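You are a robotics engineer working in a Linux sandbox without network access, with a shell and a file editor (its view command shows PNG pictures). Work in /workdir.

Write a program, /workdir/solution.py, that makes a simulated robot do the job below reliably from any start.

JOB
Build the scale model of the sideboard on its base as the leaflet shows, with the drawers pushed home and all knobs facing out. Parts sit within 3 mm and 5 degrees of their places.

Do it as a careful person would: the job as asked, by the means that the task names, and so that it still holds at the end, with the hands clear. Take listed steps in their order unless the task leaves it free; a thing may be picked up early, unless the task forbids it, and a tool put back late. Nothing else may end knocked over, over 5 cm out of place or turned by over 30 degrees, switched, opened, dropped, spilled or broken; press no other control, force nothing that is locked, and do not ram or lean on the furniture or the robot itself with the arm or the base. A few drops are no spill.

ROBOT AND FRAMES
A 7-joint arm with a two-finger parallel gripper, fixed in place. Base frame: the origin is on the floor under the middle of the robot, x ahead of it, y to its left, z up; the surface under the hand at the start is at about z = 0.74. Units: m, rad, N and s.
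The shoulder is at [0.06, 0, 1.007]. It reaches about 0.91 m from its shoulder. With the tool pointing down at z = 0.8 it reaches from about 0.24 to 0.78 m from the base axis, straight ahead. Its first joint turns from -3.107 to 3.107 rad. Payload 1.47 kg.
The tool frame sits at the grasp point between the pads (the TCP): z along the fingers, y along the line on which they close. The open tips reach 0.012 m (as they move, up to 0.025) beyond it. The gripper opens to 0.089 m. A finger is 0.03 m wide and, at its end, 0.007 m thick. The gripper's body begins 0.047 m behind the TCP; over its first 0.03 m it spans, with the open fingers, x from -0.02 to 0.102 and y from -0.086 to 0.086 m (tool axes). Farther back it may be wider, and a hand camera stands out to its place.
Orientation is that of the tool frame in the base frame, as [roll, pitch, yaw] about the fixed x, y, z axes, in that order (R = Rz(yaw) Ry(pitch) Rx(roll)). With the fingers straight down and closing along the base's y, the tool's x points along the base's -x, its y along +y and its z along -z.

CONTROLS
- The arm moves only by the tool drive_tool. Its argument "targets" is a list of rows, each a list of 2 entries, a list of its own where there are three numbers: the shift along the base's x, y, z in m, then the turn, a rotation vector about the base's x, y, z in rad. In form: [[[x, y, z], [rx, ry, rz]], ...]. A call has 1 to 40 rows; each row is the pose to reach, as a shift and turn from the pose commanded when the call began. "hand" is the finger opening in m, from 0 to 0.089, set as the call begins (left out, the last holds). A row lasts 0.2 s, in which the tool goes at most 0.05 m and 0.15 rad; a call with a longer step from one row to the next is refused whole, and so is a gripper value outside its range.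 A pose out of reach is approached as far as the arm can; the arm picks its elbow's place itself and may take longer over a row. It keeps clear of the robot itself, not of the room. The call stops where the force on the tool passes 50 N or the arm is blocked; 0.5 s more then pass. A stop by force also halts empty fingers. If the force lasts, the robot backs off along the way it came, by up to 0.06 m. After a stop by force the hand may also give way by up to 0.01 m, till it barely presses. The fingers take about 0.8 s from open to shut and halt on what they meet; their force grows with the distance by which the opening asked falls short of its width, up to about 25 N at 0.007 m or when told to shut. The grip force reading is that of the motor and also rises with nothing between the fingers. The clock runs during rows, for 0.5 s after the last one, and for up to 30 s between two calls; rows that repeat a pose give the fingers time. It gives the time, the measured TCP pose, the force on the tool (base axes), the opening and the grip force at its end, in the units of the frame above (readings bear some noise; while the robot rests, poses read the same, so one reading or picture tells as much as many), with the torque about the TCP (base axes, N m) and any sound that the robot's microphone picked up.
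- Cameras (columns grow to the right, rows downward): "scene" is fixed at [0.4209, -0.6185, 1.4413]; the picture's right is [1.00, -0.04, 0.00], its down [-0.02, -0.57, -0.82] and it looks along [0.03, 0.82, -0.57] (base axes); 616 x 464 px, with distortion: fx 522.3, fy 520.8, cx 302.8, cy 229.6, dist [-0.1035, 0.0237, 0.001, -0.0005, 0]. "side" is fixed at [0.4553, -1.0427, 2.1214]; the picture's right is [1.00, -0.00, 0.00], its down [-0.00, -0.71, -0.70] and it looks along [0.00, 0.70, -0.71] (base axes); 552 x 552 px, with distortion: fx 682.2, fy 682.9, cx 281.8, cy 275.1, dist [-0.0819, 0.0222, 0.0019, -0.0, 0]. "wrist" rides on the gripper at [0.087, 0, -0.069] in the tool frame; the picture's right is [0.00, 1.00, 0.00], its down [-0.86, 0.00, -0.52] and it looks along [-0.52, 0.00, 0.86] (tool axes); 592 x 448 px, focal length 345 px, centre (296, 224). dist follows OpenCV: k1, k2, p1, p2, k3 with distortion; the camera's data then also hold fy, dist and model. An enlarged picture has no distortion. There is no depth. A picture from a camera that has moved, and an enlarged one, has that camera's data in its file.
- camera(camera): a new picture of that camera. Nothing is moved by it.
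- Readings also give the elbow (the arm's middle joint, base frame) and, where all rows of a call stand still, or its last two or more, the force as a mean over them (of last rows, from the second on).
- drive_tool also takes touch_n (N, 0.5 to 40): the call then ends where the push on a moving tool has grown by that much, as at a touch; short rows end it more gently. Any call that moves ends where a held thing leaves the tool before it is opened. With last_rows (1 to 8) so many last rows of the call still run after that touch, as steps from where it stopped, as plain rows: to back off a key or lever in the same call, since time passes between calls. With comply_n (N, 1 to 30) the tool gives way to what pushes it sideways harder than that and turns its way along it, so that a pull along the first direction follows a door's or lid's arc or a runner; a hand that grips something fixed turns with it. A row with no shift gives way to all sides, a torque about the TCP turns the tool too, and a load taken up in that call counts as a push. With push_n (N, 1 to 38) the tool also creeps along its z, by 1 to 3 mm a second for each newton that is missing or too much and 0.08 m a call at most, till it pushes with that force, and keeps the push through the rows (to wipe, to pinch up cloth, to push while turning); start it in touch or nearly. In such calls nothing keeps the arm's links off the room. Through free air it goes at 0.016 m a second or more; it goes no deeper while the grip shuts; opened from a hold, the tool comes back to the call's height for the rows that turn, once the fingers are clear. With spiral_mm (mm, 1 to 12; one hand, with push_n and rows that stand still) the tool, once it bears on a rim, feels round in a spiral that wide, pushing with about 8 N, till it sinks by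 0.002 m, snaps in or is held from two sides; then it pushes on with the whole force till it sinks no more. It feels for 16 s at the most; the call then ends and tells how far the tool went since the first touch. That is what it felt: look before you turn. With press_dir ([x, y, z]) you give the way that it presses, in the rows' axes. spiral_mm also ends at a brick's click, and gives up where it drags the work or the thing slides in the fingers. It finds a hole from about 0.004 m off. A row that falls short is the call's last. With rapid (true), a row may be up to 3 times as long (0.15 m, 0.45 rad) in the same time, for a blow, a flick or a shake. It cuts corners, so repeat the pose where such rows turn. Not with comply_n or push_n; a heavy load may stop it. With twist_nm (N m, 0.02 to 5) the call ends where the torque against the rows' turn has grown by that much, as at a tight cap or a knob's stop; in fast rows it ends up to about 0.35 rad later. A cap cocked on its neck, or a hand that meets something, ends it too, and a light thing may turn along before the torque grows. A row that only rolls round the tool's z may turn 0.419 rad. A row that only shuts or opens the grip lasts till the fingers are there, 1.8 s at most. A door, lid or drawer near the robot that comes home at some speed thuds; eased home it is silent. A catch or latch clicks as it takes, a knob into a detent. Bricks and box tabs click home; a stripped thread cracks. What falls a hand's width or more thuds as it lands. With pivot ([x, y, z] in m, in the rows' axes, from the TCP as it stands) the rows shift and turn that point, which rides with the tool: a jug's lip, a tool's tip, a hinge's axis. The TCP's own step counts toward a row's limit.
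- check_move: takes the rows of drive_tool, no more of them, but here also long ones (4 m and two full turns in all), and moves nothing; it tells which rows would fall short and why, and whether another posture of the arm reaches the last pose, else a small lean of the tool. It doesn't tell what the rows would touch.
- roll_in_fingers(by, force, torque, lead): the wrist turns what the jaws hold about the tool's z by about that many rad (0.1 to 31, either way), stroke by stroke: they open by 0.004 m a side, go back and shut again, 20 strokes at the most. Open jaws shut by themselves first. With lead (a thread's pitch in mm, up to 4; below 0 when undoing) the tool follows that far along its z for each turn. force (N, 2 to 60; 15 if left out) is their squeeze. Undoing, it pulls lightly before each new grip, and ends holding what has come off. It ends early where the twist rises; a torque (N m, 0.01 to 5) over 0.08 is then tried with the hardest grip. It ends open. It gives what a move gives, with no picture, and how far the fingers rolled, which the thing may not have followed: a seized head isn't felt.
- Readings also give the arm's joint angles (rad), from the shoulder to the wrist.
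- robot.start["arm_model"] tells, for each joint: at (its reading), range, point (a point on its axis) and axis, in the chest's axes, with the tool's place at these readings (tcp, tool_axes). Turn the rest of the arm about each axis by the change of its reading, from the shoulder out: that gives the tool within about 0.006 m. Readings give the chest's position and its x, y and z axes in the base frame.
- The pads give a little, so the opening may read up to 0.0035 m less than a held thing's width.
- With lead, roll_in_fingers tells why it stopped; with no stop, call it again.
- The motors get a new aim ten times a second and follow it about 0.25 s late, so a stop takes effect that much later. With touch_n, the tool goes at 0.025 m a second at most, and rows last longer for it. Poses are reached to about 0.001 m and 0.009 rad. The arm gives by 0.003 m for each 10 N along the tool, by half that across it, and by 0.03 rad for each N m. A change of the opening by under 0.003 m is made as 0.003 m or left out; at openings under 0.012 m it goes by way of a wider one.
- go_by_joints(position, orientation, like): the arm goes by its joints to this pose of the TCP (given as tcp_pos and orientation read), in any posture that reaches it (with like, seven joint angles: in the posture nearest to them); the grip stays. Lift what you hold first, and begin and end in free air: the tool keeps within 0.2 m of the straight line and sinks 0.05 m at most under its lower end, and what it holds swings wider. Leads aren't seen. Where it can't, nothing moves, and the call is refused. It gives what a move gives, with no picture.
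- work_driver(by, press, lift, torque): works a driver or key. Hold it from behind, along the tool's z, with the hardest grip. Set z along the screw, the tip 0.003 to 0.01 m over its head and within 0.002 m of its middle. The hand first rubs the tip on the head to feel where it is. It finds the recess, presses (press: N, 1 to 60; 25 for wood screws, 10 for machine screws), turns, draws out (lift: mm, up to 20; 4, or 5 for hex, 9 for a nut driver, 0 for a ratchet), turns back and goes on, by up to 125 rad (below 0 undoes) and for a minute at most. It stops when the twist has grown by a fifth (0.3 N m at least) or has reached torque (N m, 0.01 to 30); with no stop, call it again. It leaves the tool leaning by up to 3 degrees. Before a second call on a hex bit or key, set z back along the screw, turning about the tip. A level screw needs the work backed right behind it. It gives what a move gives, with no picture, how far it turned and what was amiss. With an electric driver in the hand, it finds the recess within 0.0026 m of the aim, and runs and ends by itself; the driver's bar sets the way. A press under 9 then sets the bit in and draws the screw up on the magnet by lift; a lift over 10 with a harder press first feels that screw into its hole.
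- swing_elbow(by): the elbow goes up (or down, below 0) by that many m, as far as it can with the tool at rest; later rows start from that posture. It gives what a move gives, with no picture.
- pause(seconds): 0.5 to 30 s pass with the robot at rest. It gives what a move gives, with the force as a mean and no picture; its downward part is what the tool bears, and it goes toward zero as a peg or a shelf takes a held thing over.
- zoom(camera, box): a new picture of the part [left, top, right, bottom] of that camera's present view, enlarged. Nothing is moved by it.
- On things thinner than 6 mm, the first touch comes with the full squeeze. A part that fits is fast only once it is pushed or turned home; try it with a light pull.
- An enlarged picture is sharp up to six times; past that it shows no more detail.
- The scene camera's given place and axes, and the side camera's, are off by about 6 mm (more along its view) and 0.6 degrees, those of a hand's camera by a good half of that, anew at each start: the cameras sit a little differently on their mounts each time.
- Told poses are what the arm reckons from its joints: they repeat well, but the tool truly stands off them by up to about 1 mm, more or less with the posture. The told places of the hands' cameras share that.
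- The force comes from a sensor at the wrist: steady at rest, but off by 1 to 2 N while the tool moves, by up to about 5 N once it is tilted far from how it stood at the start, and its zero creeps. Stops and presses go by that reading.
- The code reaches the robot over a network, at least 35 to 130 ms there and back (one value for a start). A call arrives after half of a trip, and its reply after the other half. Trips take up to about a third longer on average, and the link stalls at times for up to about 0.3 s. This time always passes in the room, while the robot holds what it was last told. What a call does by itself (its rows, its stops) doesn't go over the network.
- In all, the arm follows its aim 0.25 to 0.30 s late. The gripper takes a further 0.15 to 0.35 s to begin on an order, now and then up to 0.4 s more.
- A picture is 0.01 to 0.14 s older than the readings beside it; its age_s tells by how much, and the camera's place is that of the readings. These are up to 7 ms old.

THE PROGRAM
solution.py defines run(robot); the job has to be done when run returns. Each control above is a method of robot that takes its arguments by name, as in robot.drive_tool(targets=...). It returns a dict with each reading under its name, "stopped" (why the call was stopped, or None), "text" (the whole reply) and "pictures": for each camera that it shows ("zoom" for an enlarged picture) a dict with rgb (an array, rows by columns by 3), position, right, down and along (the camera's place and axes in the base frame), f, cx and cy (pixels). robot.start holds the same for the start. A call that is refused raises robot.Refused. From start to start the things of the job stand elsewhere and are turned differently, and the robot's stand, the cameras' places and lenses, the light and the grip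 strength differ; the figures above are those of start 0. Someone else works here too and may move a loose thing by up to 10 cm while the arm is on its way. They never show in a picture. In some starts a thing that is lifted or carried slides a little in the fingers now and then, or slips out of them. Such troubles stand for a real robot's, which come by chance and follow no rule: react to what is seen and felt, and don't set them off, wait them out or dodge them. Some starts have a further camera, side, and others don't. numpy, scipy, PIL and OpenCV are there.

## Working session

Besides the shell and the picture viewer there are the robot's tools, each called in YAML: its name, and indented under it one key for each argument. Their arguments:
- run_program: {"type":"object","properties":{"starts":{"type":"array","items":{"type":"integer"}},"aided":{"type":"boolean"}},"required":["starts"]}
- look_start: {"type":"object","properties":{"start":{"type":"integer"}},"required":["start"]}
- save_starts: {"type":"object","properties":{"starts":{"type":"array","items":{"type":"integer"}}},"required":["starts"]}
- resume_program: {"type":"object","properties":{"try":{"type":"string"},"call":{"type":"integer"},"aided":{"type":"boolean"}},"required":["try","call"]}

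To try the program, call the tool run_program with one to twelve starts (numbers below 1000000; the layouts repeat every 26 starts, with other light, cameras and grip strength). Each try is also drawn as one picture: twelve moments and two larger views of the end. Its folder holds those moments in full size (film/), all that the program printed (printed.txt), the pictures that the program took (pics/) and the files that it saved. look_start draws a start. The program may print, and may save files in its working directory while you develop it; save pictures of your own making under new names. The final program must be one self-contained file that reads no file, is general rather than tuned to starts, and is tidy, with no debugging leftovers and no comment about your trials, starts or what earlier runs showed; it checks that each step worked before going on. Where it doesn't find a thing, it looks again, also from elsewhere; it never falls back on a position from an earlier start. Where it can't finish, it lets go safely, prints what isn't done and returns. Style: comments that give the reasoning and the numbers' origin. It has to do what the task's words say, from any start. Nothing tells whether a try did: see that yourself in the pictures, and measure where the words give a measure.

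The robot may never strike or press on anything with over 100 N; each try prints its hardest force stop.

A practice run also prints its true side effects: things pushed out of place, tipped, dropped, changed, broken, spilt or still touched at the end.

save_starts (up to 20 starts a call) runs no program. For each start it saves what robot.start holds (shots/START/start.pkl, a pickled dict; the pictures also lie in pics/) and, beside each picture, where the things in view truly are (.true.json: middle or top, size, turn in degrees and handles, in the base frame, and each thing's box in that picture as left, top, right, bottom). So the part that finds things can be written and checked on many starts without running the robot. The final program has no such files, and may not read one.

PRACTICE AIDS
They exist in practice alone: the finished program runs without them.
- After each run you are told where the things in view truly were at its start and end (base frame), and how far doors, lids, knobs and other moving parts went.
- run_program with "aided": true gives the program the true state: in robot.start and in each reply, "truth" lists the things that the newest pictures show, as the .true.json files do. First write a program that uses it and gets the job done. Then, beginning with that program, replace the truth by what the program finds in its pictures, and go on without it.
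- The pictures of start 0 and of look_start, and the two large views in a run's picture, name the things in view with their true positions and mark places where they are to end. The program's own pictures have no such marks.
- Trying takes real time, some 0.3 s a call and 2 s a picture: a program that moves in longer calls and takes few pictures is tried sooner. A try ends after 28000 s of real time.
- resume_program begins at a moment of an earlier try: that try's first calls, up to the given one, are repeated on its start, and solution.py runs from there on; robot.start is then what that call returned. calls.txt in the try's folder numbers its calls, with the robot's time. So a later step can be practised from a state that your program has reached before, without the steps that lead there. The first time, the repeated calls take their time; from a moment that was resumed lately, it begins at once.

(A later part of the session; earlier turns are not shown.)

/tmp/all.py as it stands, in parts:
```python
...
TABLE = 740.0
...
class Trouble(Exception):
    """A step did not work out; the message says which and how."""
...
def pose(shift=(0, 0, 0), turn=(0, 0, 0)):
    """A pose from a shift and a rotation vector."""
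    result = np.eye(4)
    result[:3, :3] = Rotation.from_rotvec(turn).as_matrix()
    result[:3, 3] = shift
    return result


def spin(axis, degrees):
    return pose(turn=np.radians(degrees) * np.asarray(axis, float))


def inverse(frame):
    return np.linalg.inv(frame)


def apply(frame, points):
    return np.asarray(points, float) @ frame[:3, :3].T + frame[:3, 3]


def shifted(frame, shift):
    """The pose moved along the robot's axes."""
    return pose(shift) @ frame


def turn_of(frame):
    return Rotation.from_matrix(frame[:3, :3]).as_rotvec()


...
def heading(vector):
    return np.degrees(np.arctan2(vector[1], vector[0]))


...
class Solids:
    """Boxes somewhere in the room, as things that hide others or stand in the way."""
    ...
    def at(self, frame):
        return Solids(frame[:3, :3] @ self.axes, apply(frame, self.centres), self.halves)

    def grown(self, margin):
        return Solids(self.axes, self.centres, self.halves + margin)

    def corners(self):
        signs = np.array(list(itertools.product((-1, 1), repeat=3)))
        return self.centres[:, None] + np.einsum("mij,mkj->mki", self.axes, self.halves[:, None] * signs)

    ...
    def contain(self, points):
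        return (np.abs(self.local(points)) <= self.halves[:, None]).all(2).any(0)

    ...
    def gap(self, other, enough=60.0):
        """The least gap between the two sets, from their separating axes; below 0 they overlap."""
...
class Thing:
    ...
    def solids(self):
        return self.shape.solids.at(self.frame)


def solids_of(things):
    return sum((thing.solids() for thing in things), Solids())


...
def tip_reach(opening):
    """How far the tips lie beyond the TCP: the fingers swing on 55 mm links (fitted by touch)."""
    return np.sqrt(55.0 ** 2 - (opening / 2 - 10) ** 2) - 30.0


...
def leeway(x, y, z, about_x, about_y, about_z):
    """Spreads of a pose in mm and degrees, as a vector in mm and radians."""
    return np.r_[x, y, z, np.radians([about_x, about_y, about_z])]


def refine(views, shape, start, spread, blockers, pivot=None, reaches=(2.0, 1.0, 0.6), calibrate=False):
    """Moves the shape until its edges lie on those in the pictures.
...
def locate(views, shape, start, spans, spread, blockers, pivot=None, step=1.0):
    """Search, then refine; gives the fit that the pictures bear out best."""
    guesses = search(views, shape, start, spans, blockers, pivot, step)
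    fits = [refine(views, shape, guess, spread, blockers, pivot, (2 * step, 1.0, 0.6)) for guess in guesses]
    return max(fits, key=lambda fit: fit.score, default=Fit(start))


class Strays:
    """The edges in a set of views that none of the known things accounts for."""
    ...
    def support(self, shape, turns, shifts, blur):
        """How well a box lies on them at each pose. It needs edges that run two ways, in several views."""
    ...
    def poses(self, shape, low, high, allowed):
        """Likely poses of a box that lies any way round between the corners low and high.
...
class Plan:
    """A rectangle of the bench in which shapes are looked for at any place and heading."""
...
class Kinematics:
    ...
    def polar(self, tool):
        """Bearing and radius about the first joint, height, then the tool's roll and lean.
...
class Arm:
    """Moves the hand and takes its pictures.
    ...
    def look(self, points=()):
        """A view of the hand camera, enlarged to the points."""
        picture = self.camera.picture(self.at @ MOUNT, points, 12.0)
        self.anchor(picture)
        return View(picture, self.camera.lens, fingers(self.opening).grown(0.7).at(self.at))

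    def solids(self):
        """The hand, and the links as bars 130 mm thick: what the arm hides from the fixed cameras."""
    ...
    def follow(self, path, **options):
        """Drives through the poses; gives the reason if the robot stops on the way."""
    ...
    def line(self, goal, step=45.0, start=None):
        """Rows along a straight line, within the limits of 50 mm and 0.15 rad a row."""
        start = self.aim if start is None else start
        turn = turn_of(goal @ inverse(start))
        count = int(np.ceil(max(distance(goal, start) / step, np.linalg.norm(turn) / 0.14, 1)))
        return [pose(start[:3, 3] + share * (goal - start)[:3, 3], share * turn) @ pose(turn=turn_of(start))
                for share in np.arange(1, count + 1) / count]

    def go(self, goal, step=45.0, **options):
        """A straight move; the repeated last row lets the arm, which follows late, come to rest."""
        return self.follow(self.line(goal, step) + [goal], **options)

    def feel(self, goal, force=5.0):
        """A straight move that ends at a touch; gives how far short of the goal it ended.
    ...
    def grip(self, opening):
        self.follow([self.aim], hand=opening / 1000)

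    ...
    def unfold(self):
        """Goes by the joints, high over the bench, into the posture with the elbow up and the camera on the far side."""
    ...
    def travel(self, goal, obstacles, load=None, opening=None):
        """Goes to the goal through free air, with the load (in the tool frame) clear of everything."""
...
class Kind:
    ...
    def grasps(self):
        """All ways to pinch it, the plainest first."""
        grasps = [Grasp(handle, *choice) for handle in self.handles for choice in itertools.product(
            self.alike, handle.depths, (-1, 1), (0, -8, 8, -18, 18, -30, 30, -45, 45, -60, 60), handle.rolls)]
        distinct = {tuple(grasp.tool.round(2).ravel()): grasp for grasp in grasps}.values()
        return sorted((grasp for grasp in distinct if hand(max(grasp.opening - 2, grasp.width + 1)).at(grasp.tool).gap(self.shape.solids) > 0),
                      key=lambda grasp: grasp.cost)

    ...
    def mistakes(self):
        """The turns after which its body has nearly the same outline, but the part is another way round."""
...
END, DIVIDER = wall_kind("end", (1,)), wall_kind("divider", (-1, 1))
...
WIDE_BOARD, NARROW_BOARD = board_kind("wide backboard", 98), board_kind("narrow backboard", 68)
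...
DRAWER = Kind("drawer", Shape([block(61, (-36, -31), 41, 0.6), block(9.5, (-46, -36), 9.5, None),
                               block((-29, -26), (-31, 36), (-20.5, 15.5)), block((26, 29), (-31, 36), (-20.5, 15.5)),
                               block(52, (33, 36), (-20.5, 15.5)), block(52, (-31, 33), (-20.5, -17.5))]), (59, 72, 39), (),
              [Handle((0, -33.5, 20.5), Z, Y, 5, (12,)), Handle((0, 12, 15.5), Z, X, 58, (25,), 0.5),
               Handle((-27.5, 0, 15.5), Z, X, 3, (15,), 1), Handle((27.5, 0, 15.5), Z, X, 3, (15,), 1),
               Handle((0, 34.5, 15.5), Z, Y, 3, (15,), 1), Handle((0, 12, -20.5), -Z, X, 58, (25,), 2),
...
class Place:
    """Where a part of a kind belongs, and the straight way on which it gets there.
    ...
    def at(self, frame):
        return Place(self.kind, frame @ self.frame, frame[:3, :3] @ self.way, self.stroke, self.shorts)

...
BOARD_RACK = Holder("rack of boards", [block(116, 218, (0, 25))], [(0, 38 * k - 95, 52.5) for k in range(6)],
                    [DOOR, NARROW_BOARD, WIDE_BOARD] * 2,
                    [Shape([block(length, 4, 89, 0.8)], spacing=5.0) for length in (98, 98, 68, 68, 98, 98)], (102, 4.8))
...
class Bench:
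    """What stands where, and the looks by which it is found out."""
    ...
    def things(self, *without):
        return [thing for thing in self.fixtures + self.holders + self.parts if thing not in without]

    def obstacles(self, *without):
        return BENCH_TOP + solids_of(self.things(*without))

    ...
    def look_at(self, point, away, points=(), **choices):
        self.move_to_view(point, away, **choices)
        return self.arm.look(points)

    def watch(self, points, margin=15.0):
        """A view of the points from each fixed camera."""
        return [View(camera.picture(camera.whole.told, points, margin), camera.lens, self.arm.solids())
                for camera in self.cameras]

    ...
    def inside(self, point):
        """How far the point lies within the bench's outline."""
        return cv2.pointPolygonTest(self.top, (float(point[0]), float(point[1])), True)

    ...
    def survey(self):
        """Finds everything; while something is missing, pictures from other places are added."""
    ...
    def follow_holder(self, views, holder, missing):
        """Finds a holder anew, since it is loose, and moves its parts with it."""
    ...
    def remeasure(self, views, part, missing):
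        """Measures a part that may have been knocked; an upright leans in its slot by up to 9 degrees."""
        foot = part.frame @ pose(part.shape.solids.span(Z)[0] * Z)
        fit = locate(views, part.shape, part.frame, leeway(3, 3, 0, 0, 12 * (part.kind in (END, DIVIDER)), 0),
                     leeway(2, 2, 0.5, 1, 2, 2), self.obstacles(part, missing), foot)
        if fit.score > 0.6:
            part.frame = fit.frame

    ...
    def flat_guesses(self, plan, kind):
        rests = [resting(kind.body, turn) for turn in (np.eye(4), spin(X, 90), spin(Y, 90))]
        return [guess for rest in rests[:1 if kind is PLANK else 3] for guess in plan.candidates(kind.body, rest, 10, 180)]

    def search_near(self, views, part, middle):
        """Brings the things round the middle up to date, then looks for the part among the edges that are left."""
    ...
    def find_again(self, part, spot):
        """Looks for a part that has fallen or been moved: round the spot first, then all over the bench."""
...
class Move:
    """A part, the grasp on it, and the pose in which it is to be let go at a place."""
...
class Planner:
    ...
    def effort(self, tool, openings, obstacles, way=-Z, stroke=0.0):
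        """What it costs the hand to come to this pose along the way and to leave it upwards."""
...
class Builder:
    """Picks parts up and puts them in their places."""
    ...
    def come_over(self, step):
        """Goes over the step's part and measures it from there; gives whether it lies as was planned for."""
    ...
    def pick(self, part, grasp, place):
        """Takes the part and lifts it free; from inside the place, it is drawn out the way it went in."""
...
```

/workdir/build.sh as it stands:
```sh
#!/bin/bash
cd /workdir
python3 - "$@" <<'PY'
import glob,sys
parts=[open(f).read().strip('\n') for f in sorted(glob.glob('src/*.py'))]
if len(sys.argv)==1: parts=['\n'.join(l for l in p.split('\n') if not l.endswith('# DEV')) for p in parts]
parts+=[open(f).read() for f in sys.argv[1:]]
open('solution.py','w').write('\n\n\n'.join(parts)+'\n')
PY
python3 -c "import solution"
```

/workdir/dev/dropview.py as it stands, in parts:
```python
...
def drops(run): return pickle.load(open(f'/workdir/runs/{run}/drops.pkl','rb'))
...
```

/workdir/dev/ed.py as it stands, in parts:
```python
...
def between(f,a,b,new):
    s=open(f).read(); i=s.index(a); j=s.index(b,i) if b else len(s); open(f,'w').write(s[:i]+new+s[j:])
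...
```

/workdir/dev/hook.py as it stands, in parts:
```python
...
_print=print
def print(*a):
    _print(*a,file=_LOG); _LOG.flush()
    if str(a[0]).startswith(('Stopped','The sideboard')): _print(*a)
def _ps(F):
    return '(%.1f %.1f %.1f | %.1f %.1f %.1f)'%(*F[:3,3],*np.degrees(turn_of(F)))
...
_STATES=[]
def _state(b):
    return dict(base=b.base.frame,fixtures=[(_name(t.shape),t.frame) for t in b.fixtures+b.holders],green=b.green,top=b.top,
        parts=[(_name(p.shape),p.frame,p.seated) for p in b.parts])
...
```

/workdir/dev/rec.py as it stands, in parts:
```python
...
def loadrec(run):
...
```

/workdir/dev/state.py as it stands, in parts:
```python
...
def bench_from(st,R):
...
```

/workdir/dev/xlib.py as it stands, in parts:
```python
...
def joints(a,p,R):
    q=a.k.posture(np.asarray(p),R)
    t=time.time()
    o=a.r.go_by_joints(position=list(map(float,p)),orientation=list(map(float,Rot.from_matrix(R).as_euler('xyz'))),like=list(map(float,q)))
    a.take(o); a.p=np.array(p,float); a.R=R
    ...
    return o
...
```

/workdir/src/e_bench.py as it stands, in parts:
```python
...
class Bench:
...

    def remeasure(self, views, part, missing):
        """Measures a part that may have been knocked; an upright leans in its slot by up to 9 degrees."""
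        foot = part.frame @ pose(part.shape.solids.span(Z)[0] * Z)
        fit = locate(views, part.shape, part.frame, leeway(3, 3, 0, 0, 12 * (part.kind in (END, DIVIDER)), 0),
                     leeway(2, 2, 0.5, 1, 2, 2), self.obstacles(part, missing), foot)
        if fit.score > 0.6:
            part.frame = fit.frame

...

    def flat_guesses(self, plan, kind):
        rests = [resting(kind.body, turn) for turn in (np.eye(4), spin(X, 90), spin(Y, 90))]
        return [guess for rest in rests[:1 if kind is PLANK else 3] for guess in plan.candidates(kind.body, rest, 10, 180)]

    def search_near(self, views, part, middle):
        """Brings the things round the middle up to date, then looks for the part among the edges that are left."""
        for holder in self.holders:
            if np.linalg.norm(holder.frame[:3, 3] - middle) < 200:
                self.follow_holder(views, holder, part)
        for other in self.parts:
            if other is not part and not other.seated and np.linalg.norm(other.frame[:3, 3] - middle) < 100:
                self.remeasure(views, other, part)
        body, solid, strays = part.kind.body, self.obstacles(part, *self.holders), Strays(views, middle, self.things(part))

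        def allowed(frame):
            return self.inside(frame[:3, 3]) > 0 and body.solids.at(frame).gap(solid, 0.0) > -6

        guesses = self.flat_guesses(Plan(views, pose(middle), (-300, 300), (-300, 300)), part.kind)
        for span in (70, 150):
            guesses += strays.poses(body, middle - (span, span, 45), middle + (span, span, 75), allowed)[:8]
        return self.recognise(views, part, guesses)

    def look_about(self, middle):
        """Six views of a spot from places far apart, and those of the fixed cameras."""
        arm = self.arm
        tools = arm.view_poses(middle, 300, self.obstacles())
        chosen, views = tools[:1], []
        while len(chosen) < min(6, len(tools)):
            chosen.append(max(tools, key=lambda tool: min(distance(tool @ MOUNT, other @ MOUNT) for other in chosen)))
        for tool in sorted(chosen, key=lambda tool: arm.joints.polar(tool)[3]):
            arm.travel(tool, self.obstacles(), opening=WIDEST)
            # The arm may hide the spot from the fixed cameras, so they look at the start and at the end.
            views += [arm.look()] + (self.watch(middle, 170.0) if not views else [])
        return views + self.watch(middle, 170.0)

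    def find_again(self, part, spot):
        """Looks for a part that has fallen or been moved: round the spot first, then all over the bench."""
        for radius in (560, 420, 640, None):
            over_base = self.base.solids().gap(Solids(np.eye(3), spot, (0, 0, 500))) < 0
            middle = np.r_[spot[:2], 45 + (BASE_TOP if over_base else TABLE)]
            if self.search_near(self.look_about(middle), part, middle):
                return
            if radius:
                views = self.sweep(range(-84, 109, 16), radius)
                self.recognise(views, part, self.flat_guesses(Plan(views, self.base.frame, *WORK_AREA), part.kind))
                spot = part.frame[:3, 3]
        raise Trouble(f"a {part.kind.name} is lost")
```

View /workdir/v/a.png

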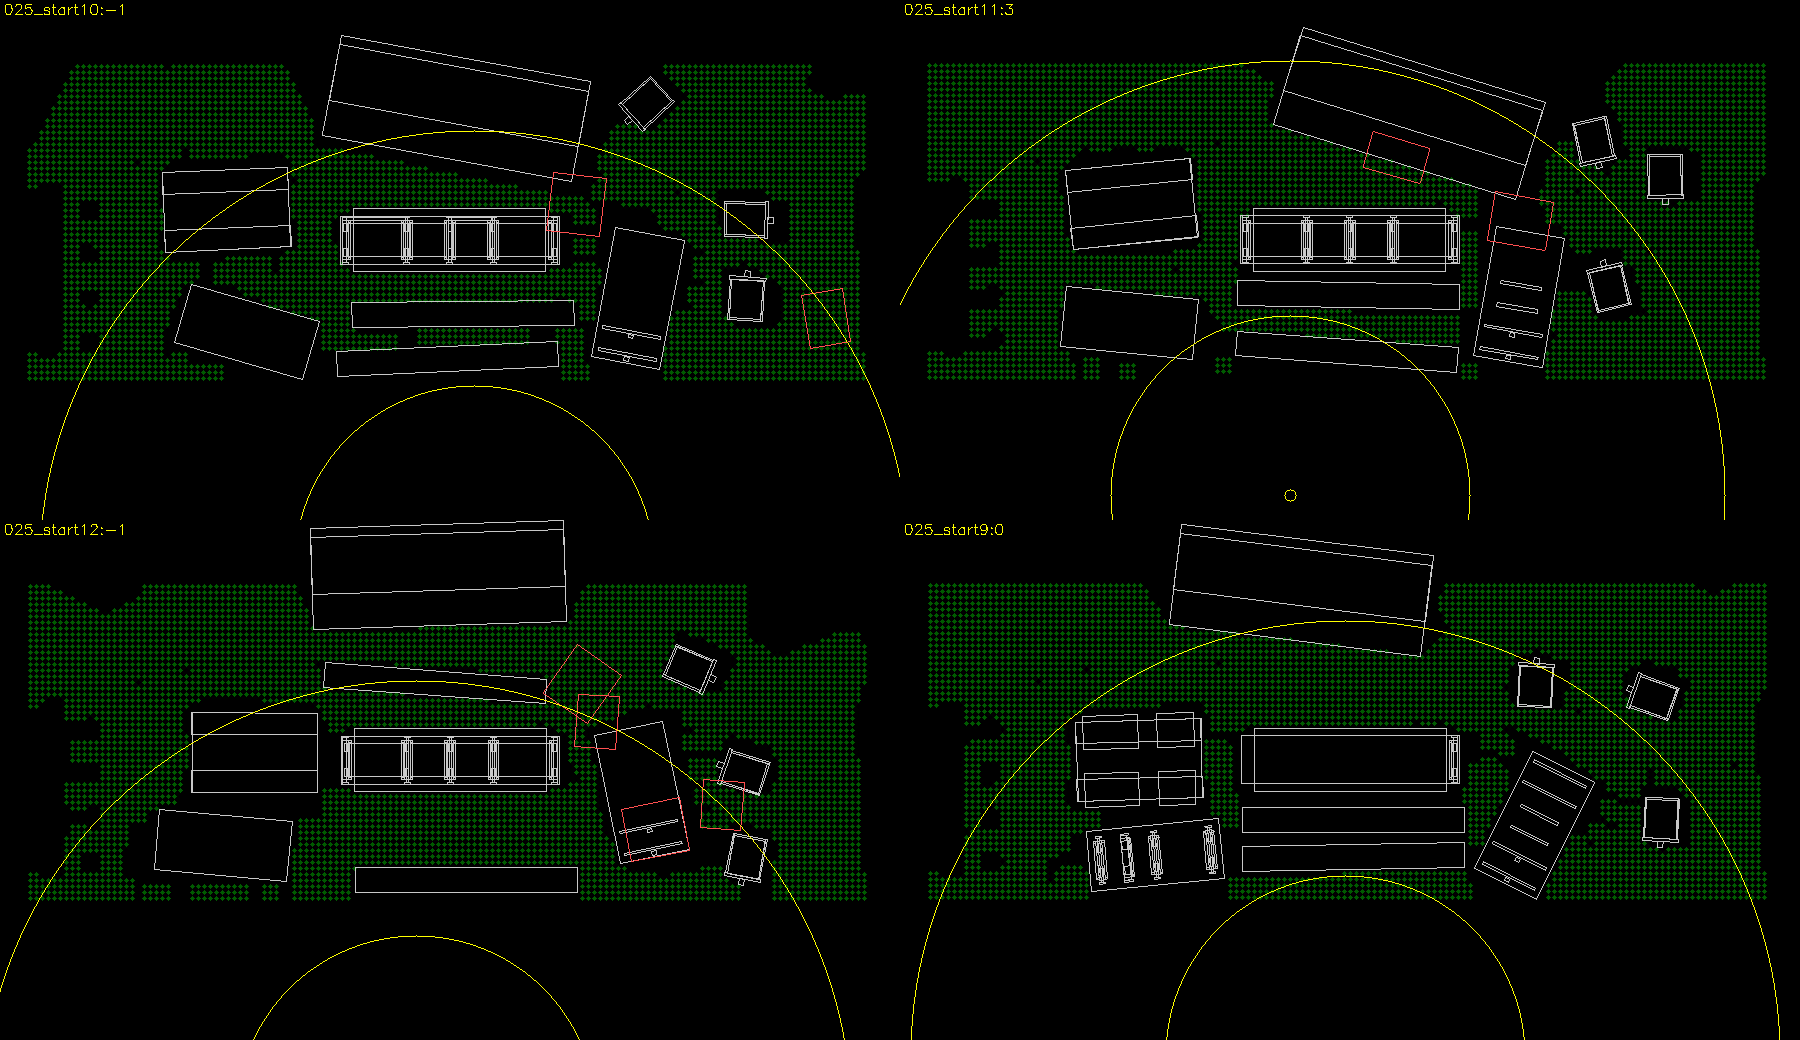

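```bash
cd /workdir; cat > /tmp/e1.py <<'EOF'
from dev.ed import *
between(E_,"    def remeasure(self","    def flat_guesses",'''    def remeasure(self, views, middle, part, *unseen):
        """Measures the loose parts that this one may have knocked; an upright leans in its slot by up to 9 degrees."""
        for other in self.parts:
            if other is not part and not other.seated and np.linalg.norm(other.frame[:3, 3] - middle) < 100:
                foot = other.frame @ pose(other.shape.solids.span(Z)[0] * Z)
                fit = locate(views, other.shape, other.frame, leeway(3, 3, 0, 0, 12 * (other.kind in (END, DIVIDER)), 0),
                             leeway(2, 2, 0.5, 1, 2, 2), self.obstacles(other, *unseen), foot)
                if fit.score > 0.6:
                    other.frame = fit.frame

    def room_for(self, part):
        """Gives a test of whether the part could lie at a pose, if it may overlap others by so much."""
        # It may stand in a holder's slot, and reach 3.4 mm into the model's grooves.
        solid, taken = self.obstacles(part, *self.holders), solids_of(self.holders)
        taken += sum((other.kind.body.solids.at(other.frame) for other in self.parts if other is not part), Solids()).grown(1.5)

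        def test(frame, overlap=6.0):
            return (self.inside(frame[:3, 3]) > 0 and not taken.contain(frame[None, :3, 3])[0]
                    and part.kind.body.solids.at(frame).gap(solid, 0.0) > -overlap)

        return test

    def recognise(self, views, part, guesses):
        """Takes the best of the guesses at the part's body, tried each way round; gives whether one fits."""
        kind, blockers, spread, room = part.kind, self.obstacles(part), leeway(4, 4, 4, 6, 6, 6), self.room_for(part)

        def best_first(fits, overlap):
            return sorted((fit for fit in fits if room(fit.frame, overlap) and kind.shape.solids.at(fit.frame).gap(blockers) < 5),
                          key=lambda fit: -fit.evidence)

        swaps = {tuple(np.abs(turn).round().ravel()): turn for turn in kind.mistakes()}.values()
        bodies = best_first((refine(views, kind.body, guess @ turn, spread, blockers, reaches=(8, 5, 2, 1))
                             for guess in [part.frame, *guesses] if room(guess, 12.0) for turn in swaps), 9.0)
        fits = best_first((refine(views, kind.shape, body.frame @ turn, spread, blockers, reaches=(6, 3, 2, 1, 0.6))
                           for body in bodies[:3] for turn in kind.mistakes()), 5.0)
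        stay = refine(views, kind.shape, part.frame, spread / 4, blockers)
        # A few edges fit by chance almost anywhere, so a new pose needs about a whole view's worth.
        best = max([stay] + [fit for fit in fits if fit.evidence > 35], key=lambda fit: fit.evidence)
        print("  recognised", [(round(float(f.score), 2), round(f.shown), f.frame[:3, 3].round().tolist()) for f in [stay] + fits[:3]])  # DEV
        if best.score < 0.7:
            return False
        sunk = TABLE - kind.shape.solids.at(best.frame).span(Z)[0]
        part.frame = shifted(best.frame, sunk * Z * (sunk > -1.5))
        return True

''')
between(E_,"        for other in self.parts:\n            if other is not part and not other.seated and np.linalg.norm(other.frame[:3, 3] - middle) < 100:\n                self.remeasure","    def look_about",'''        self.remeasure(views, middle, part, part)
        strays, room = Strays(views, middle, self.things(part)), self.room_for(part)
        guesses = self.flat_guesses(Plan(views, pose(middle), (-300, 300), (-300, 300)), part.kind)
        for span in (70, 150):
            guesses += strays.poses(part.kind.body, middle - (span, span, 45), middle + (span, span, 75), room)[:8]
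        found = self.recognise(views, part, guesses)
        if found:
            self.remeasure(views, part.frame[:3, 3], part)
        return found

''')
sub(E_,'''raise Trouble(f"a {part.kind.name} is lost")''','''raise Trouble(f"the {part.kind.name} is lost")''')
EOF
dev/py /tmp/e1.py; cat > dev/t_find2.py <<'EOF'
# reruns search_near on recorded looks: RUN[:k,k..]
from dev.state import *
from dev.dropview import drops
import multiprocessing as mp, io, contextlib
def one(job):
    run,k=job
    V,rec,R=loadrec(run); d=drops(run)[k]
    b=bench_from(d['state'],R); part=b.parts[d['part']]
    views=[V[i] for i in d['views']]
    middle=np.r_[d['last'][:2,3],TABLE+45] if d['truth'] else d['last'][:3,3]
    t=time.process_time(); out=io.StringIO()
    with contextlib.redirect_stdout(out): ok=b.search_near(views,part,middle)
    tr=d['truth']; tr=tr['things'] if isinstance(tr,dict) else tr
    c=part.solids().corners().reshape(-1,3); loc=apply(inverse(part.frame),c); c=apply(part.frame,(loc.min(0)+loc.max(0))/2)
    cand=[o for o in (tr or []) if part.kind.name.split()[-1] in o['name']]
    e=min([round(float(np.linalg.norm(1000*np.array(o['centre'])-c)),1) for o in cand] or [None])
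    sc=[x.split(',')[:2] for x in out.getvalue().split('(')[1:3]]
    return f"{run[1:3]}_{run.split('start')[1]}.{k} {part.kind.name[:10]:10} {'ok' if ok else 'NO'} err {e} {part.frame[:3,3].round()} t{np.degrees(np.arccos(abs(part.frame[2,2]))):.0f} {' '.join(a+'/'+b.strip() for a,b in sc)} {time.process_time()-t:.0f}s",part.frame,[p.frame for p in b.parts],ok
if __name__=='__main__':
    cv2.setNumThreads(1); jobs=[]
    for a in sys.argv[1:]:
        r,*ks=a.split(':'); jobs+=[(r,int(k)) for k in (ks[0].split(',') if ks else range(len(drops(r))))]
    res=[]
    with mp.Pool(2) as p:
        for r in p.imap(one,jobs,1): print(r[0],flush=True); res.append(r)
    pickle.dump(list(zip(jobs,res)),open('/tmp/found2.pkl','wb'))
EOF
dev/py -m dev.t_find2 025_start9:0,1 025_start12:0,1,2 025_start11:0,1,6,7,8,9
```

```text
25_9.0 end        NO err None [ 36. 491. 800.] t3 0.14/1136 0.49/292 47s
25_9.1 end        NO err None [ 36. 491. 800.] t3 0.17/1134 0.42/274 45s
25_12.0 wide shelf ok err None [230. 620. 761.] t0 0.89/538 0.85/556 29s
25_12.1 wide backb NO err None [737. 162. 793.] t1 0.17/395 0.64/460 36s
25_12.2 wide backb ok err None [819. 467. 743.] t89 0.24/455 0.85/128 39s
25_11.0 narrow she ok err None [675.  79. 743.] t0 0.19/515 0.97/356 31s
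25_11.1 wide backb ok err None [ 622. -176.  775.] t41 0.17/485 0.81/346 38s
25_11.6 wide backb ok err None [ 622. -176.  775.] t41 0.82/574 0.84/559 36s
25_11.7 narrow bac NO err None [ 409. -384.  793.] t0 0.22/439 0.73/160 33s
25_11.8 narrow bac ok err None [ 513. -364.  769.] t66 0.25/453 0.79/519 34s
25_11.9 narrow bac NO err None [ 371. -379.  793.] t0 0.24/438 34s
```

```bash
cd /workdir; cat > /tmp/t1.py <<'EOF'
from dev.state import *
from dev.dropview import drops
run='025_start9'
V,rec,R=loadrec(run); D=drops(run); d=D[0]
b=bench_from(d['state'],R); part=b.parts[d['part']]
views=[V[i] for i in d['views']]
middle=d['last'][:3,3]
b.remeasure(views,middle,part,part)
body, strays = part.kind.body, Strays(views, middle, b.things(part))
room=b.room_for(part)
true=pose((60.9,477.7,807.1),Rotation.from_euler('xyz',(0,31.3,-39.4),degrees=True).as_rotvec())
print('room',room(true),room(true,9),room(true,12), body.solids.at(true).gap(b.obstacles(part,*b.holders)))
for span in (70,150):
    gs=strays.poses(body, middle - (span, span, 45), middle + (span, span, 75), room)[:8]
    for g in gs:
        out=[]
        for t in (np.eye(4),spin(X,90)):
            fit=refine(views,body,g@t,leeway(4,4,4,6,6,6),b.obstacles(part),reaches=(8,5,2,1)); out+=[fit.frame[:3,3].round(), round(fit.score,2), round(fit.shown)]
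        print(g[:3,3].round(),strays.support(body,Rotation.from_matrix(g[None,:3,:3]),g[None,:3,3],0.6).round(),*out)
EOF
dev/py /tmp/t1.py
```

```text
room False False True -11.943253797173982
[ 58. 480. 808.] [802.] [ 61. 478. 807.] 0.87 498 [ 56. 480. 805.] 0.35 487
[ 57. 479. 798.] [580.] [ 56. 478. 796.] 0.37 428 [ 58. 480. 801.] 0.83 339
[  9. 465. 782.] [566.] [  9. 467. 784.] 0.25 449 [  7. 462. 782.] 0.24 403
[ 57. 474. 824.] [542.] [ 56. 475. 824.] 0.37 609 [ 62. 476. 819.] 0.42 599
[ 36. 401. 782.] [518.] [ 37. 400. 782.] 0.23 606 [ 37. 400. 781.] 0.2 514
[ 24. 415. 785.] [516.] [ 24. 414. 783.] 0.22 570 [ 24. 414. 785.] 0.23 613
[-12. 444. 791.] [512.] [-13. 447. 791.] 0.23 633 [-12. 447. 791.] 0.25 605
[ 49. 482. 802.] [508.] [ 52. 478. 798.] 0.47 466 [ 58. 480. 801.] 0.83 340
[106. 620. 748.] [895.] [108. 618. 745.] 0.61 217 [104. 621. 744.] 0.45 230
[-43. 523. 745.] [760.] [-41. 522. 743.] 0.17 295 [-38. 526. 741.] 0.26 231
[ 57. 481. 810.] [732.] [ 58. 480. 809.] 0.52 519 [ 56. 480. 810.] 0.39 460
[ 13. 468. 765.] [686.] [ 16. 468. 757.] 0.32 313 [ 14. 464. 753.] 0.45 263
[103. 621. 766.] [663.] [105. 623. 767.] 0.24 641 [101. 623. 763.] 0.23 602
[ 23. 478. 783.] [644.] [ 20. 479. 788.] 0.23 427 [ 20. 478. 791.] 0.3 433
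[-52. 530. 753.] [643.] [-51. 530. 750.] 0.03 314 [-47. 534. 749.] 0.25 386
[ 88. 616. 772.] [628.] [ 92. 616. 764.] 0.31 635 [ 89. 613. 769.] 0.17 637
```

```bash
cd /workdir; cat > /tmp/e1.py <<'EOF'
from dev.ed import *
between(E_,"        # It may stand in a holder's slot, and reach","        def test(frame",'''        # It may stand in a holder's slot, reach 3.4 mm into the model's grooves, and push loose parts aside.
        loose = [other for other in self.parts if other is not part and not other.seated]
        solid = self.obstacles(part, *self.holders, *loose)
        taken = sum((other.kind.body.solids.at(other.frame).grown(1.5) for other in loose), solids_of(self.holders))

''')
EOF
dev/py /tmp/e1.py; dev/py -m dev.t_find2 025_start9:0,1 025_start12:1,2,3,4; python3 -m dev.rec 025_start12 131 135 137 154 158 160
```

```text
25_9.0 end        ok err None [ 61. 478. 807.] t31 0.14/1136 0.8/970 56s
25_9.1 end        ok err None [ 61. 478. 807.] t31 0.17/1134 0.79/1011 55s
25_12.1 wide backb ok err None [600. 382. 786.] t90 0.17/395 0.79/455 39s
25_12.2 wide backb ok err None [819. 467. 743.] t89 0.24/455 0.85/128 41s
25_12.3 wide backb ok err None [764. 312. 748.] t85 0.18/475 0.91/635 36s
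25_12.4 wide backb ok err None [764. 313. 748.] t85 0.93/517 0.93/517 36s
```

View /workdir/v/a.png

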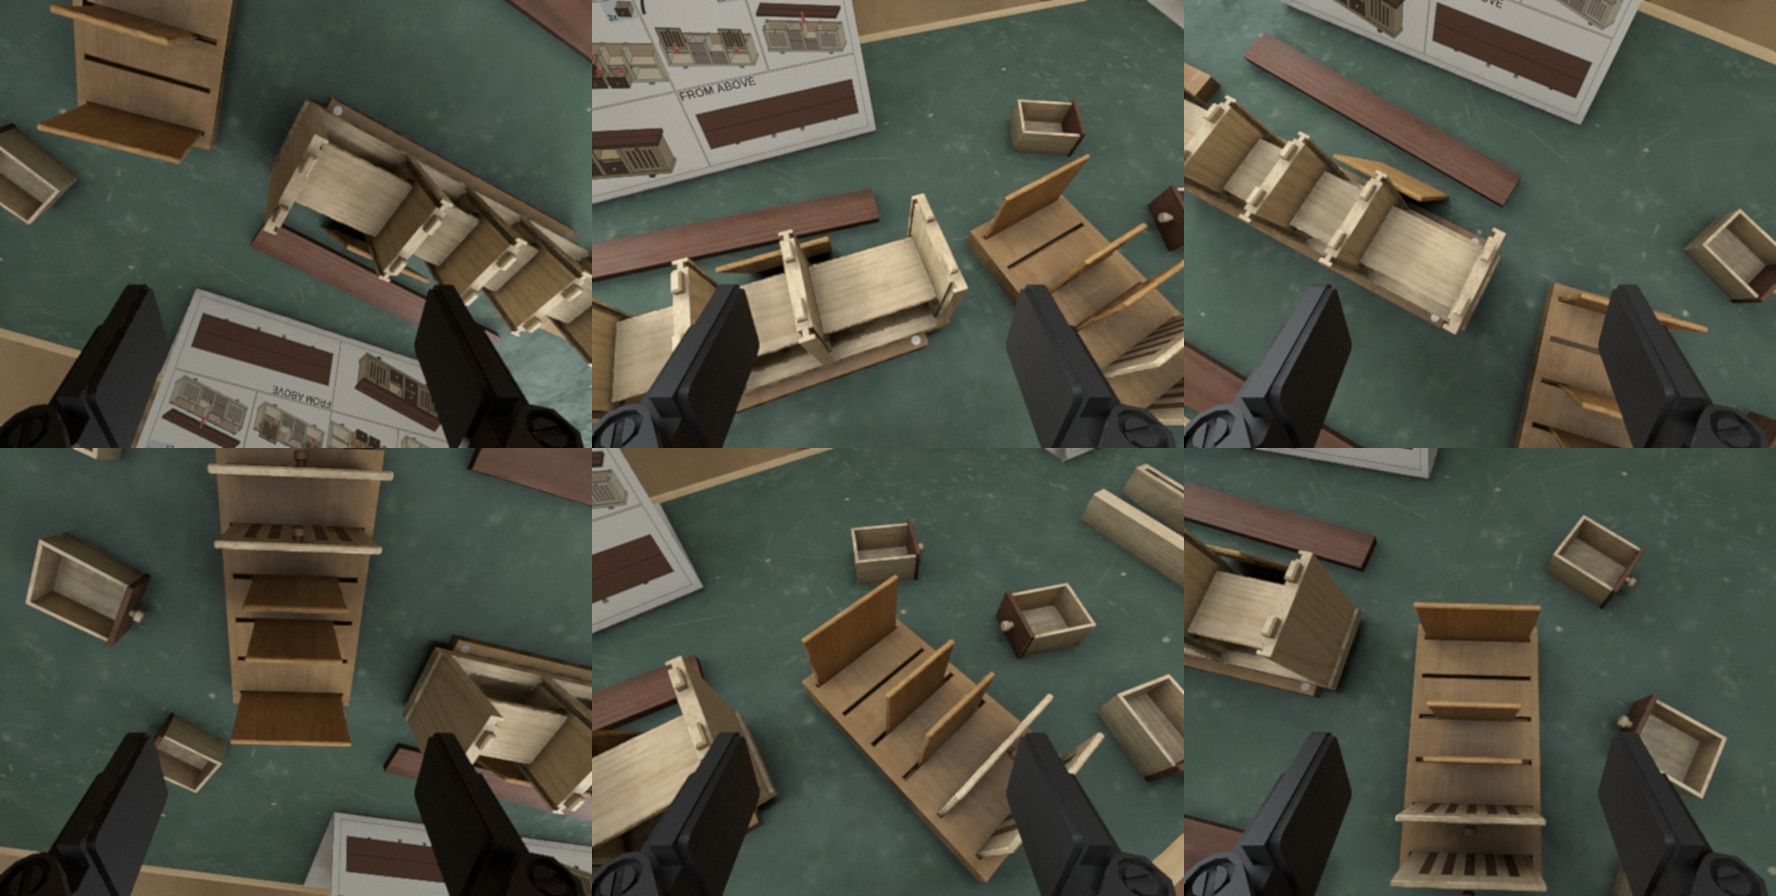

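```bash
cd /workdir; for r in 014_start26 014_start28 014_start29 014_start31 024_start28 024_start29; do dev/py -c "
from dev.dropview import drops
print('$r',len(drops('$r')))"; done; nohup dev/py -m dev.t_find2 014_start26 014_start28 014_start29 014_start31 > /tmp/find_reg.txt 2>&1 &
```

```text
014_start26 8
014_start28 7
014_start29 8
014_start31 6
024_start28 6
024_start29 5
```

```bash
cd /workdir; cat > dev/exp2.py <<'EOF'
def _run(robot):
    arm = Arm(robot); bench = Bench(arm); arm.unfold(); bench.survey(); b = Builder(arm, bench)
    _STATES.append(_state(bench))
    rack=[h for h in bench.holders if h.kind is BOARD_RACK][0]
    part=[p for p in bench.parts if p.kind is WIDE_BOARD][0]; kind=part.kind
    far=Place(kind,pose((0,0,0)),-Z,10)
    obs=bench.obstacles(part)
    g=min(kind.grasps[:40],key=lambda g:g.cost+b.planner.effort(part.frame@g.tool,(g.width,g.opening),obs))
    b.come_over(Move(part,g,far,None,0)); b.pick(part,g,far)
    out=rack.frame[:3,0]*np.sign(rack.frame[:3,0]@bench.base.frame[:3,0])
    along=rack.frame[:3,1]*np.sign(rack.frame[:3,1]@bench.base.frame[:3,1])
    def upright(point,up,side=None):
        ts=[pose(point)@spin(Z,heading(up)+a)@spin(X,180) for a in (90,-90)]
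        return min(ts,key=lambda t:abs(arm.joints.polar(t)[3]))
    def raw(path,**o):
        try: return arm.follow(path,**o)
        except Trouble as t: _print('LEFT',end=' ')
    def lay(foot,up):
        # foot on the bench, top leaning towards up
        a=np.cross(Z,up); R=pose(turn=a*np.radians(40))
        t=upright(np.zeros(3),up); t=R@t
        f=t@b.held; low=part.shape.solids.at(f).corners().reshape(-1,3); d=(R[:3,:3]@Z); low=low[low@d<(low@d).min()+3].mean(0)
        t=shifted(t,foot+2.5*Z-low)
        arm.travel(shifted(t,40*Z),bench.obstacles(part),part.shape.solids.at(b.held)); arm.go(t,10); arm.grip(30); arm.go(shifted(arm.aim,30*(d+0.3*up)),10); arm.go(shifted(arm.aim,40*Z)); b.part=None
        part.frame=pose(foot+44.5*up+2*Z)@spin(Z,heading(up)-90)@spin(X,-90)
    def see():
        vs=[bench.look_at(part.frame[:3,3],230,part.solids().corners(),rolls=(r,0)) for r in (45,-45)]
        fits=[locate(vs,part.shape,pose(part.frame[:3,3])@spin(Z,a)@pose(turn=turn_of(part.frame)),leeway(40,40,0,0,0,20),leeway(4,4,.5,.5,.5,3),bench.obstacles(part),step=2.0) for a in (0,)]
        f=max(fits,key=lambda f:f.score)
        if f.score>0.7: part.frame=f.frame
        else: bench.find_again(part,part.frame[:3,3])
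        bench.follow_holder(vs,rack,part)
    def flip(up,gap,inter,roll,pitch,step,w=50):
        axes=np.r_[part.frame[:3,:3].T,-part.frame[:3,:3].T]; k=np.argmax(axes@up); L=kind.size[k%3]; up=axes[k]*(1,1,0); up/=np.linalg.norm(up)
        a=np.cross(up,Z); foot=part.frame[:3,3]*(1,1,0)+TABLE*Z-up*(L/2+gap)
        t0=upright(foot,up); s=np.sign(t0[:3,1]@up)
        def tool(theta,r,ro,dz=0):
            t=pose(turn=-a*np.radians(ro))@t0@spin(Y,pitch)
            tip=apply(t,(15*np.sign(-t[2,0]) if pitch else 0,s*w/2,tip_reach(w)))
            e=foot+r*(up*np.cos(np.radians(theta))+Z*np.sin(np.radians(theta)))+(7*np.sin(np.radians(ro))+dz)*Z
            return shifted(t,e-tip)
        st=tool(0,L+gap+4,roll)
        arm.travel(shifted(st,40*Z),bench.obstacles(),opening=w); arm.go(shifted(st,6*Z))
        arm.feel(shifted(st,-4*Z),3.0); dz=(arm.at-st)[2,3]+0.3; f0=arm.force
        raw([tool(0,L+gap+4,roll,dz)]*2); f0=arm.force
        raw(arm.line(tool(0,L-inter*0.3,roll,dz),4)); f1=arm.force-f0
        n=int(L*1.3/step); th=np.linspace(0,75,n)
        path=[tool(x,L-inter*(0.3+0.7*min(1,x/40)),roll*(1-x/75),dz) for x in th]
        raw(path[:n//2]); f2=arm.force-f0; bench.watch(part.solids().corners()+25*Z,30)
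        raw(path[n//2:]); f3=arm.force-f0; bench.watch(part.solids().corners()+25*Z,30)
        raw(arm.line(shifted(arm.aim,-10*Z),4)); f4=arm.force-f0
        arm.grip(0); raw(arm.line(shifted(arm.aim,20*Z),5))
        _print((inter,roll,pitch,step),'gap %.1f L %d dz %.1f F'%(gap,L,dz),[(round(float(f@up),1),round(float(f[2]),1)) for f in (f1,f2,f3,f4)],'w %.1f'%arm.opening,'pic',len(_VIEWS))
        if abs(arm.opening-4)<2:
            V=np.eye(4); V[:3,:3]=pose(turn=a*np.pi/2)[:3,:3]@part.frame[:3,:3]; V[:3,3]=foot+(L/2+20)*Z+2*up
            b.part,b.grasp,b.held=part,g,inverse(arm.at)@V
            vs=[arm.look(part.shape.solids.at(V).corners())]+bench.watch(part.shape.solids.at(V).corners())
            f=locate(vs,part.shape,V,leeway(15,15,15,0,0,0),leeway(3,3,3,4,4,4),bench.obstacles(part),step=2.0)
            _print('   held',_ps(inverse(V)@f.frame),'%.2f'%f.score); b.held=inverse(arm.at)@f.frame
            return True
        return False
    drawer=min((p for p in bench.parts if p.kind is DRAWER),key=lambda p:np.linalg.norm(p.frame[:2,3]))
    spot=rack.frame[:3,3]+out*60+along*_ALONG
    ok=True
    for where,args in _TRIALS:
        if ok: lay(spot+(where>0)*out*where,out)
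        see()
        gap=float(np.clip(part.solids().span(out)[0]-rack.solids().span(out)[1],0,60)) if where<=0 else 0
        _print('rack',_ps(rack.frame),'board',_ps(inverse(rack.frame)@part.frame))
        ok=flip(out,gap,*args)
_ALONG=-40
_TRIALS=[(0,(3,6,0,5)),(0,(6,6,0,5)),(0,(4,6,30,5)),(25,(6,6,0,5)),(0,(4,6,-30,10))]
EOF
./build.sh dev/hook.py dev/exp2.py; cat /tmp/find_reg.txt
```

```text
14_26.0 divider    ok err 1.6 [ 68. 423. 807.] t31 0.27/1020 0.88/1220 30s
14_26.1 divider    ok err 1.6 [-22. 556. 811.] t2 0.35/883 0.83/998 29s
14_26.2 narrow bac ok err 2.0 [608. 115. 803.] t27 0.2/225 0.88/269 23s
14_26.3 door       ok err None [ 658. -138.  785.] t0 0.24/750 0.94/826 31s
14_26.4 wide shelf ok err 1.9 [106. 659. 761.] t1 0.89/309 0.9/297 20s
14_26.5 narrow she ok err 1.2 [239. 606. 761.] t0 0.9/284 0.87/284 23s
14_26.6 drawer     ok err 1.6 [621. 299. 761.] t0 0.2/589 0.94/574 31s
14_26.7 drawer     ok err 1.7 [595. -46. 761.] t0 0.02/501 0.95/610 30s
14_28.0 end        ok err 1.9 [ 83. 475. 804.] t23 0.21/717 0.91/673 36s
14_28.1 end        ok err 1.8 [133. 437. 803.] t18 0.24/825 0.85/700 37s
14_28.2 wide backb ok err 1.0 [832.  96. 743.] t90 0.26/258 0.91/269 27s
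14_28.3 wide shelf ok err 1.9 [212. 570. 761.] t0 0.93/316 0.92/316 22s
```

run_program:
  starts: [35]

```text
start 35: the program ran to its end; ended at 339 s after 139 calls; force stops 0; side effects: model back is still touched; picture: runs/026_start35/film.png
truly, at the start (base frame, m): model end middle [0.036, 0.49, 0.8], turned -39.0 degrees; model divider middle [0.001, 0.519, 0.8], turned -39.0 degrees; model divider middle [0.072, 0.461, 0.8], turned -39.0 degrees; model divider middle [0.143, 0.402, 0.8], turned -39.0 degrees; model end middle [0.108, 0.431, 0.8], turned 141.0 degrees; wide model shelf middle [0.097, 0.589, 0.761], turned -43.0 degrees; wide model backboard middle [0.608, 0.067, 0.793], turned -71.0 degrees; narrow model shelf middle [0.177, 0.514, 0.761], turned -43.0 degrees; narrow model backboard middle [0.536, 0.043, 0.793], turned -71.0 degrees; narrow model shelf middle [0.243, 0.584, 0.761], turned -43.0 degrees; narrow model backboard middle [0.572, 0.055, 0.793], turned -71.0 degrees; wide model shelf middle [0.163, 0.659, 0.761], turned -43.0 degrees; wide model backboard middle [0.644, 0.079, 0.793], turned -71.0 degrees; model drawer middle [0.706, -0.098, 0.76], turned -48.0 degrees; model drawer middle [0.724, 0.215, 0.76], turned 132.0 degrees; model drawer middle [0.842, 0.064, 0.76], turned -154.0 degrees
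truly, at the end (base frame, m): model end middle [0.036, 0.49, 0.8], turned -39.0 degrees; model divider middle [0.001, 0.519, 0.8], turned -39.0 degrees; model divider middle [0.072, 0.461, 0.8], turned -39.0 degrees; model divider middle [0.143, 0.402, 0.8], turned -39.0 degrees; model end middle [0.108, 0.431, 0.8], turned 141.0 degrees; wide model shelf middle [0.097, 0.589, 0.761], turned -43.0 degrees; wide model backboard middle [0.604, 0.095, 0.793], turned -72.0 degrees; narrow model shelf middle [0.177, 0.514, 0.761], turned -43.0 degrees; narrow model backboard middle [0.532, 0.072, 0.793], turned -72.0 degrees; narrow model shelf middle [0.243, 0.584, 0.761], turned -43.0 degrees; narrow model backboard middle [0.569, 0.082, 0.793], turned -72.0 degrees; wide model shelf middle [0.163, 0.659, 0.761], turned -43.0 degrees; wide model backboard middle [0.529, 0.004, 0.792], turned 18.0 degrees; model drawer middle [0.706, -0.098, 0.76], turned -48.0 degrees; model drawer middle [0.724, 0.215, 0.76], turned 132.0 degrees; model drawer middle [0.842, 0.064, 0.76], turned -154.0 degrees
rack (554.6 49.5 740.6 | 0.1 -0.0 108.6) board (-104.8 40.4 2.2 | -68.7 -68.6 69.2)
LEFT (3, 6, 0, 5) gap 1.9 L 89 dz -0.6 F [(2.0, -0.6), (2.1, 0.9), (1.6, 4.3), (5.9, 14.6)] w 0.0 pic 46
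rack (553.7 52.8 740.8 | 0.2 -0.1 107.9) board (-59.0 38.9 43.9 | 127.1 -127.3 -0.2)
(6, 6, 0, 5) gap 0.0 L 4 dz 22.0 F [(2.0, -1.5), (2.0, -1.5), (1.8, -1.2), (-0.6, 16.8)] w 4.0 pic 62
   held (-1.0 9.4 7.7 | -0.1 -0.2 0.3) 0.10
^^^^^^^^^^^^^^^^^^^^^^^^^^^^^^^^^^^^^^^^^^^^^^^^^^^^^^^^^^^^
  File "solution.py", line 898, in travel
    stopped = self.follow(self.free_route(goal, body, obstacles), **options)
                          ~~~~~~~~~~~~~~~^^^^^^^^^^^^^^^^^^^^^^^
  File "solution.py", line 887, in free_route
    raise Trouble("there is no free way for the hand")
<run_path>.Trouble: there is no free way for the hand

end t=338 cpu=149
```

```bash
cd /workdir; grep -n "stopped" runs/026_start35/log.txt | cut -c1-200; python3 -m dev.rec 026_start35 42 43 44 45 47 48
```

```text
25:      call 92 t=250 drive_tool stopped: stopped in row 7: the force on the tool changed by as much as was asked; the commanded pose now lies on the row's line, as far along as the tool got F=[0.1, 
26:      call 103 t=263 drive_tool stopped: stopped in row 3: the held thing left the tool; the commanded pose is now the measured one F=[-0.1, -0.7, 1.2] w=0.0
38:      call 126 t=330 drive_tool stopped: stopped in row 3: the force on the tool changed by as much as was asked; the commanded pose now lies on the row's line, as far along as the tool got F=[-3.3
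51:    stopped = self.follow(self.free_route(goal, body, obstacles), **options)
```

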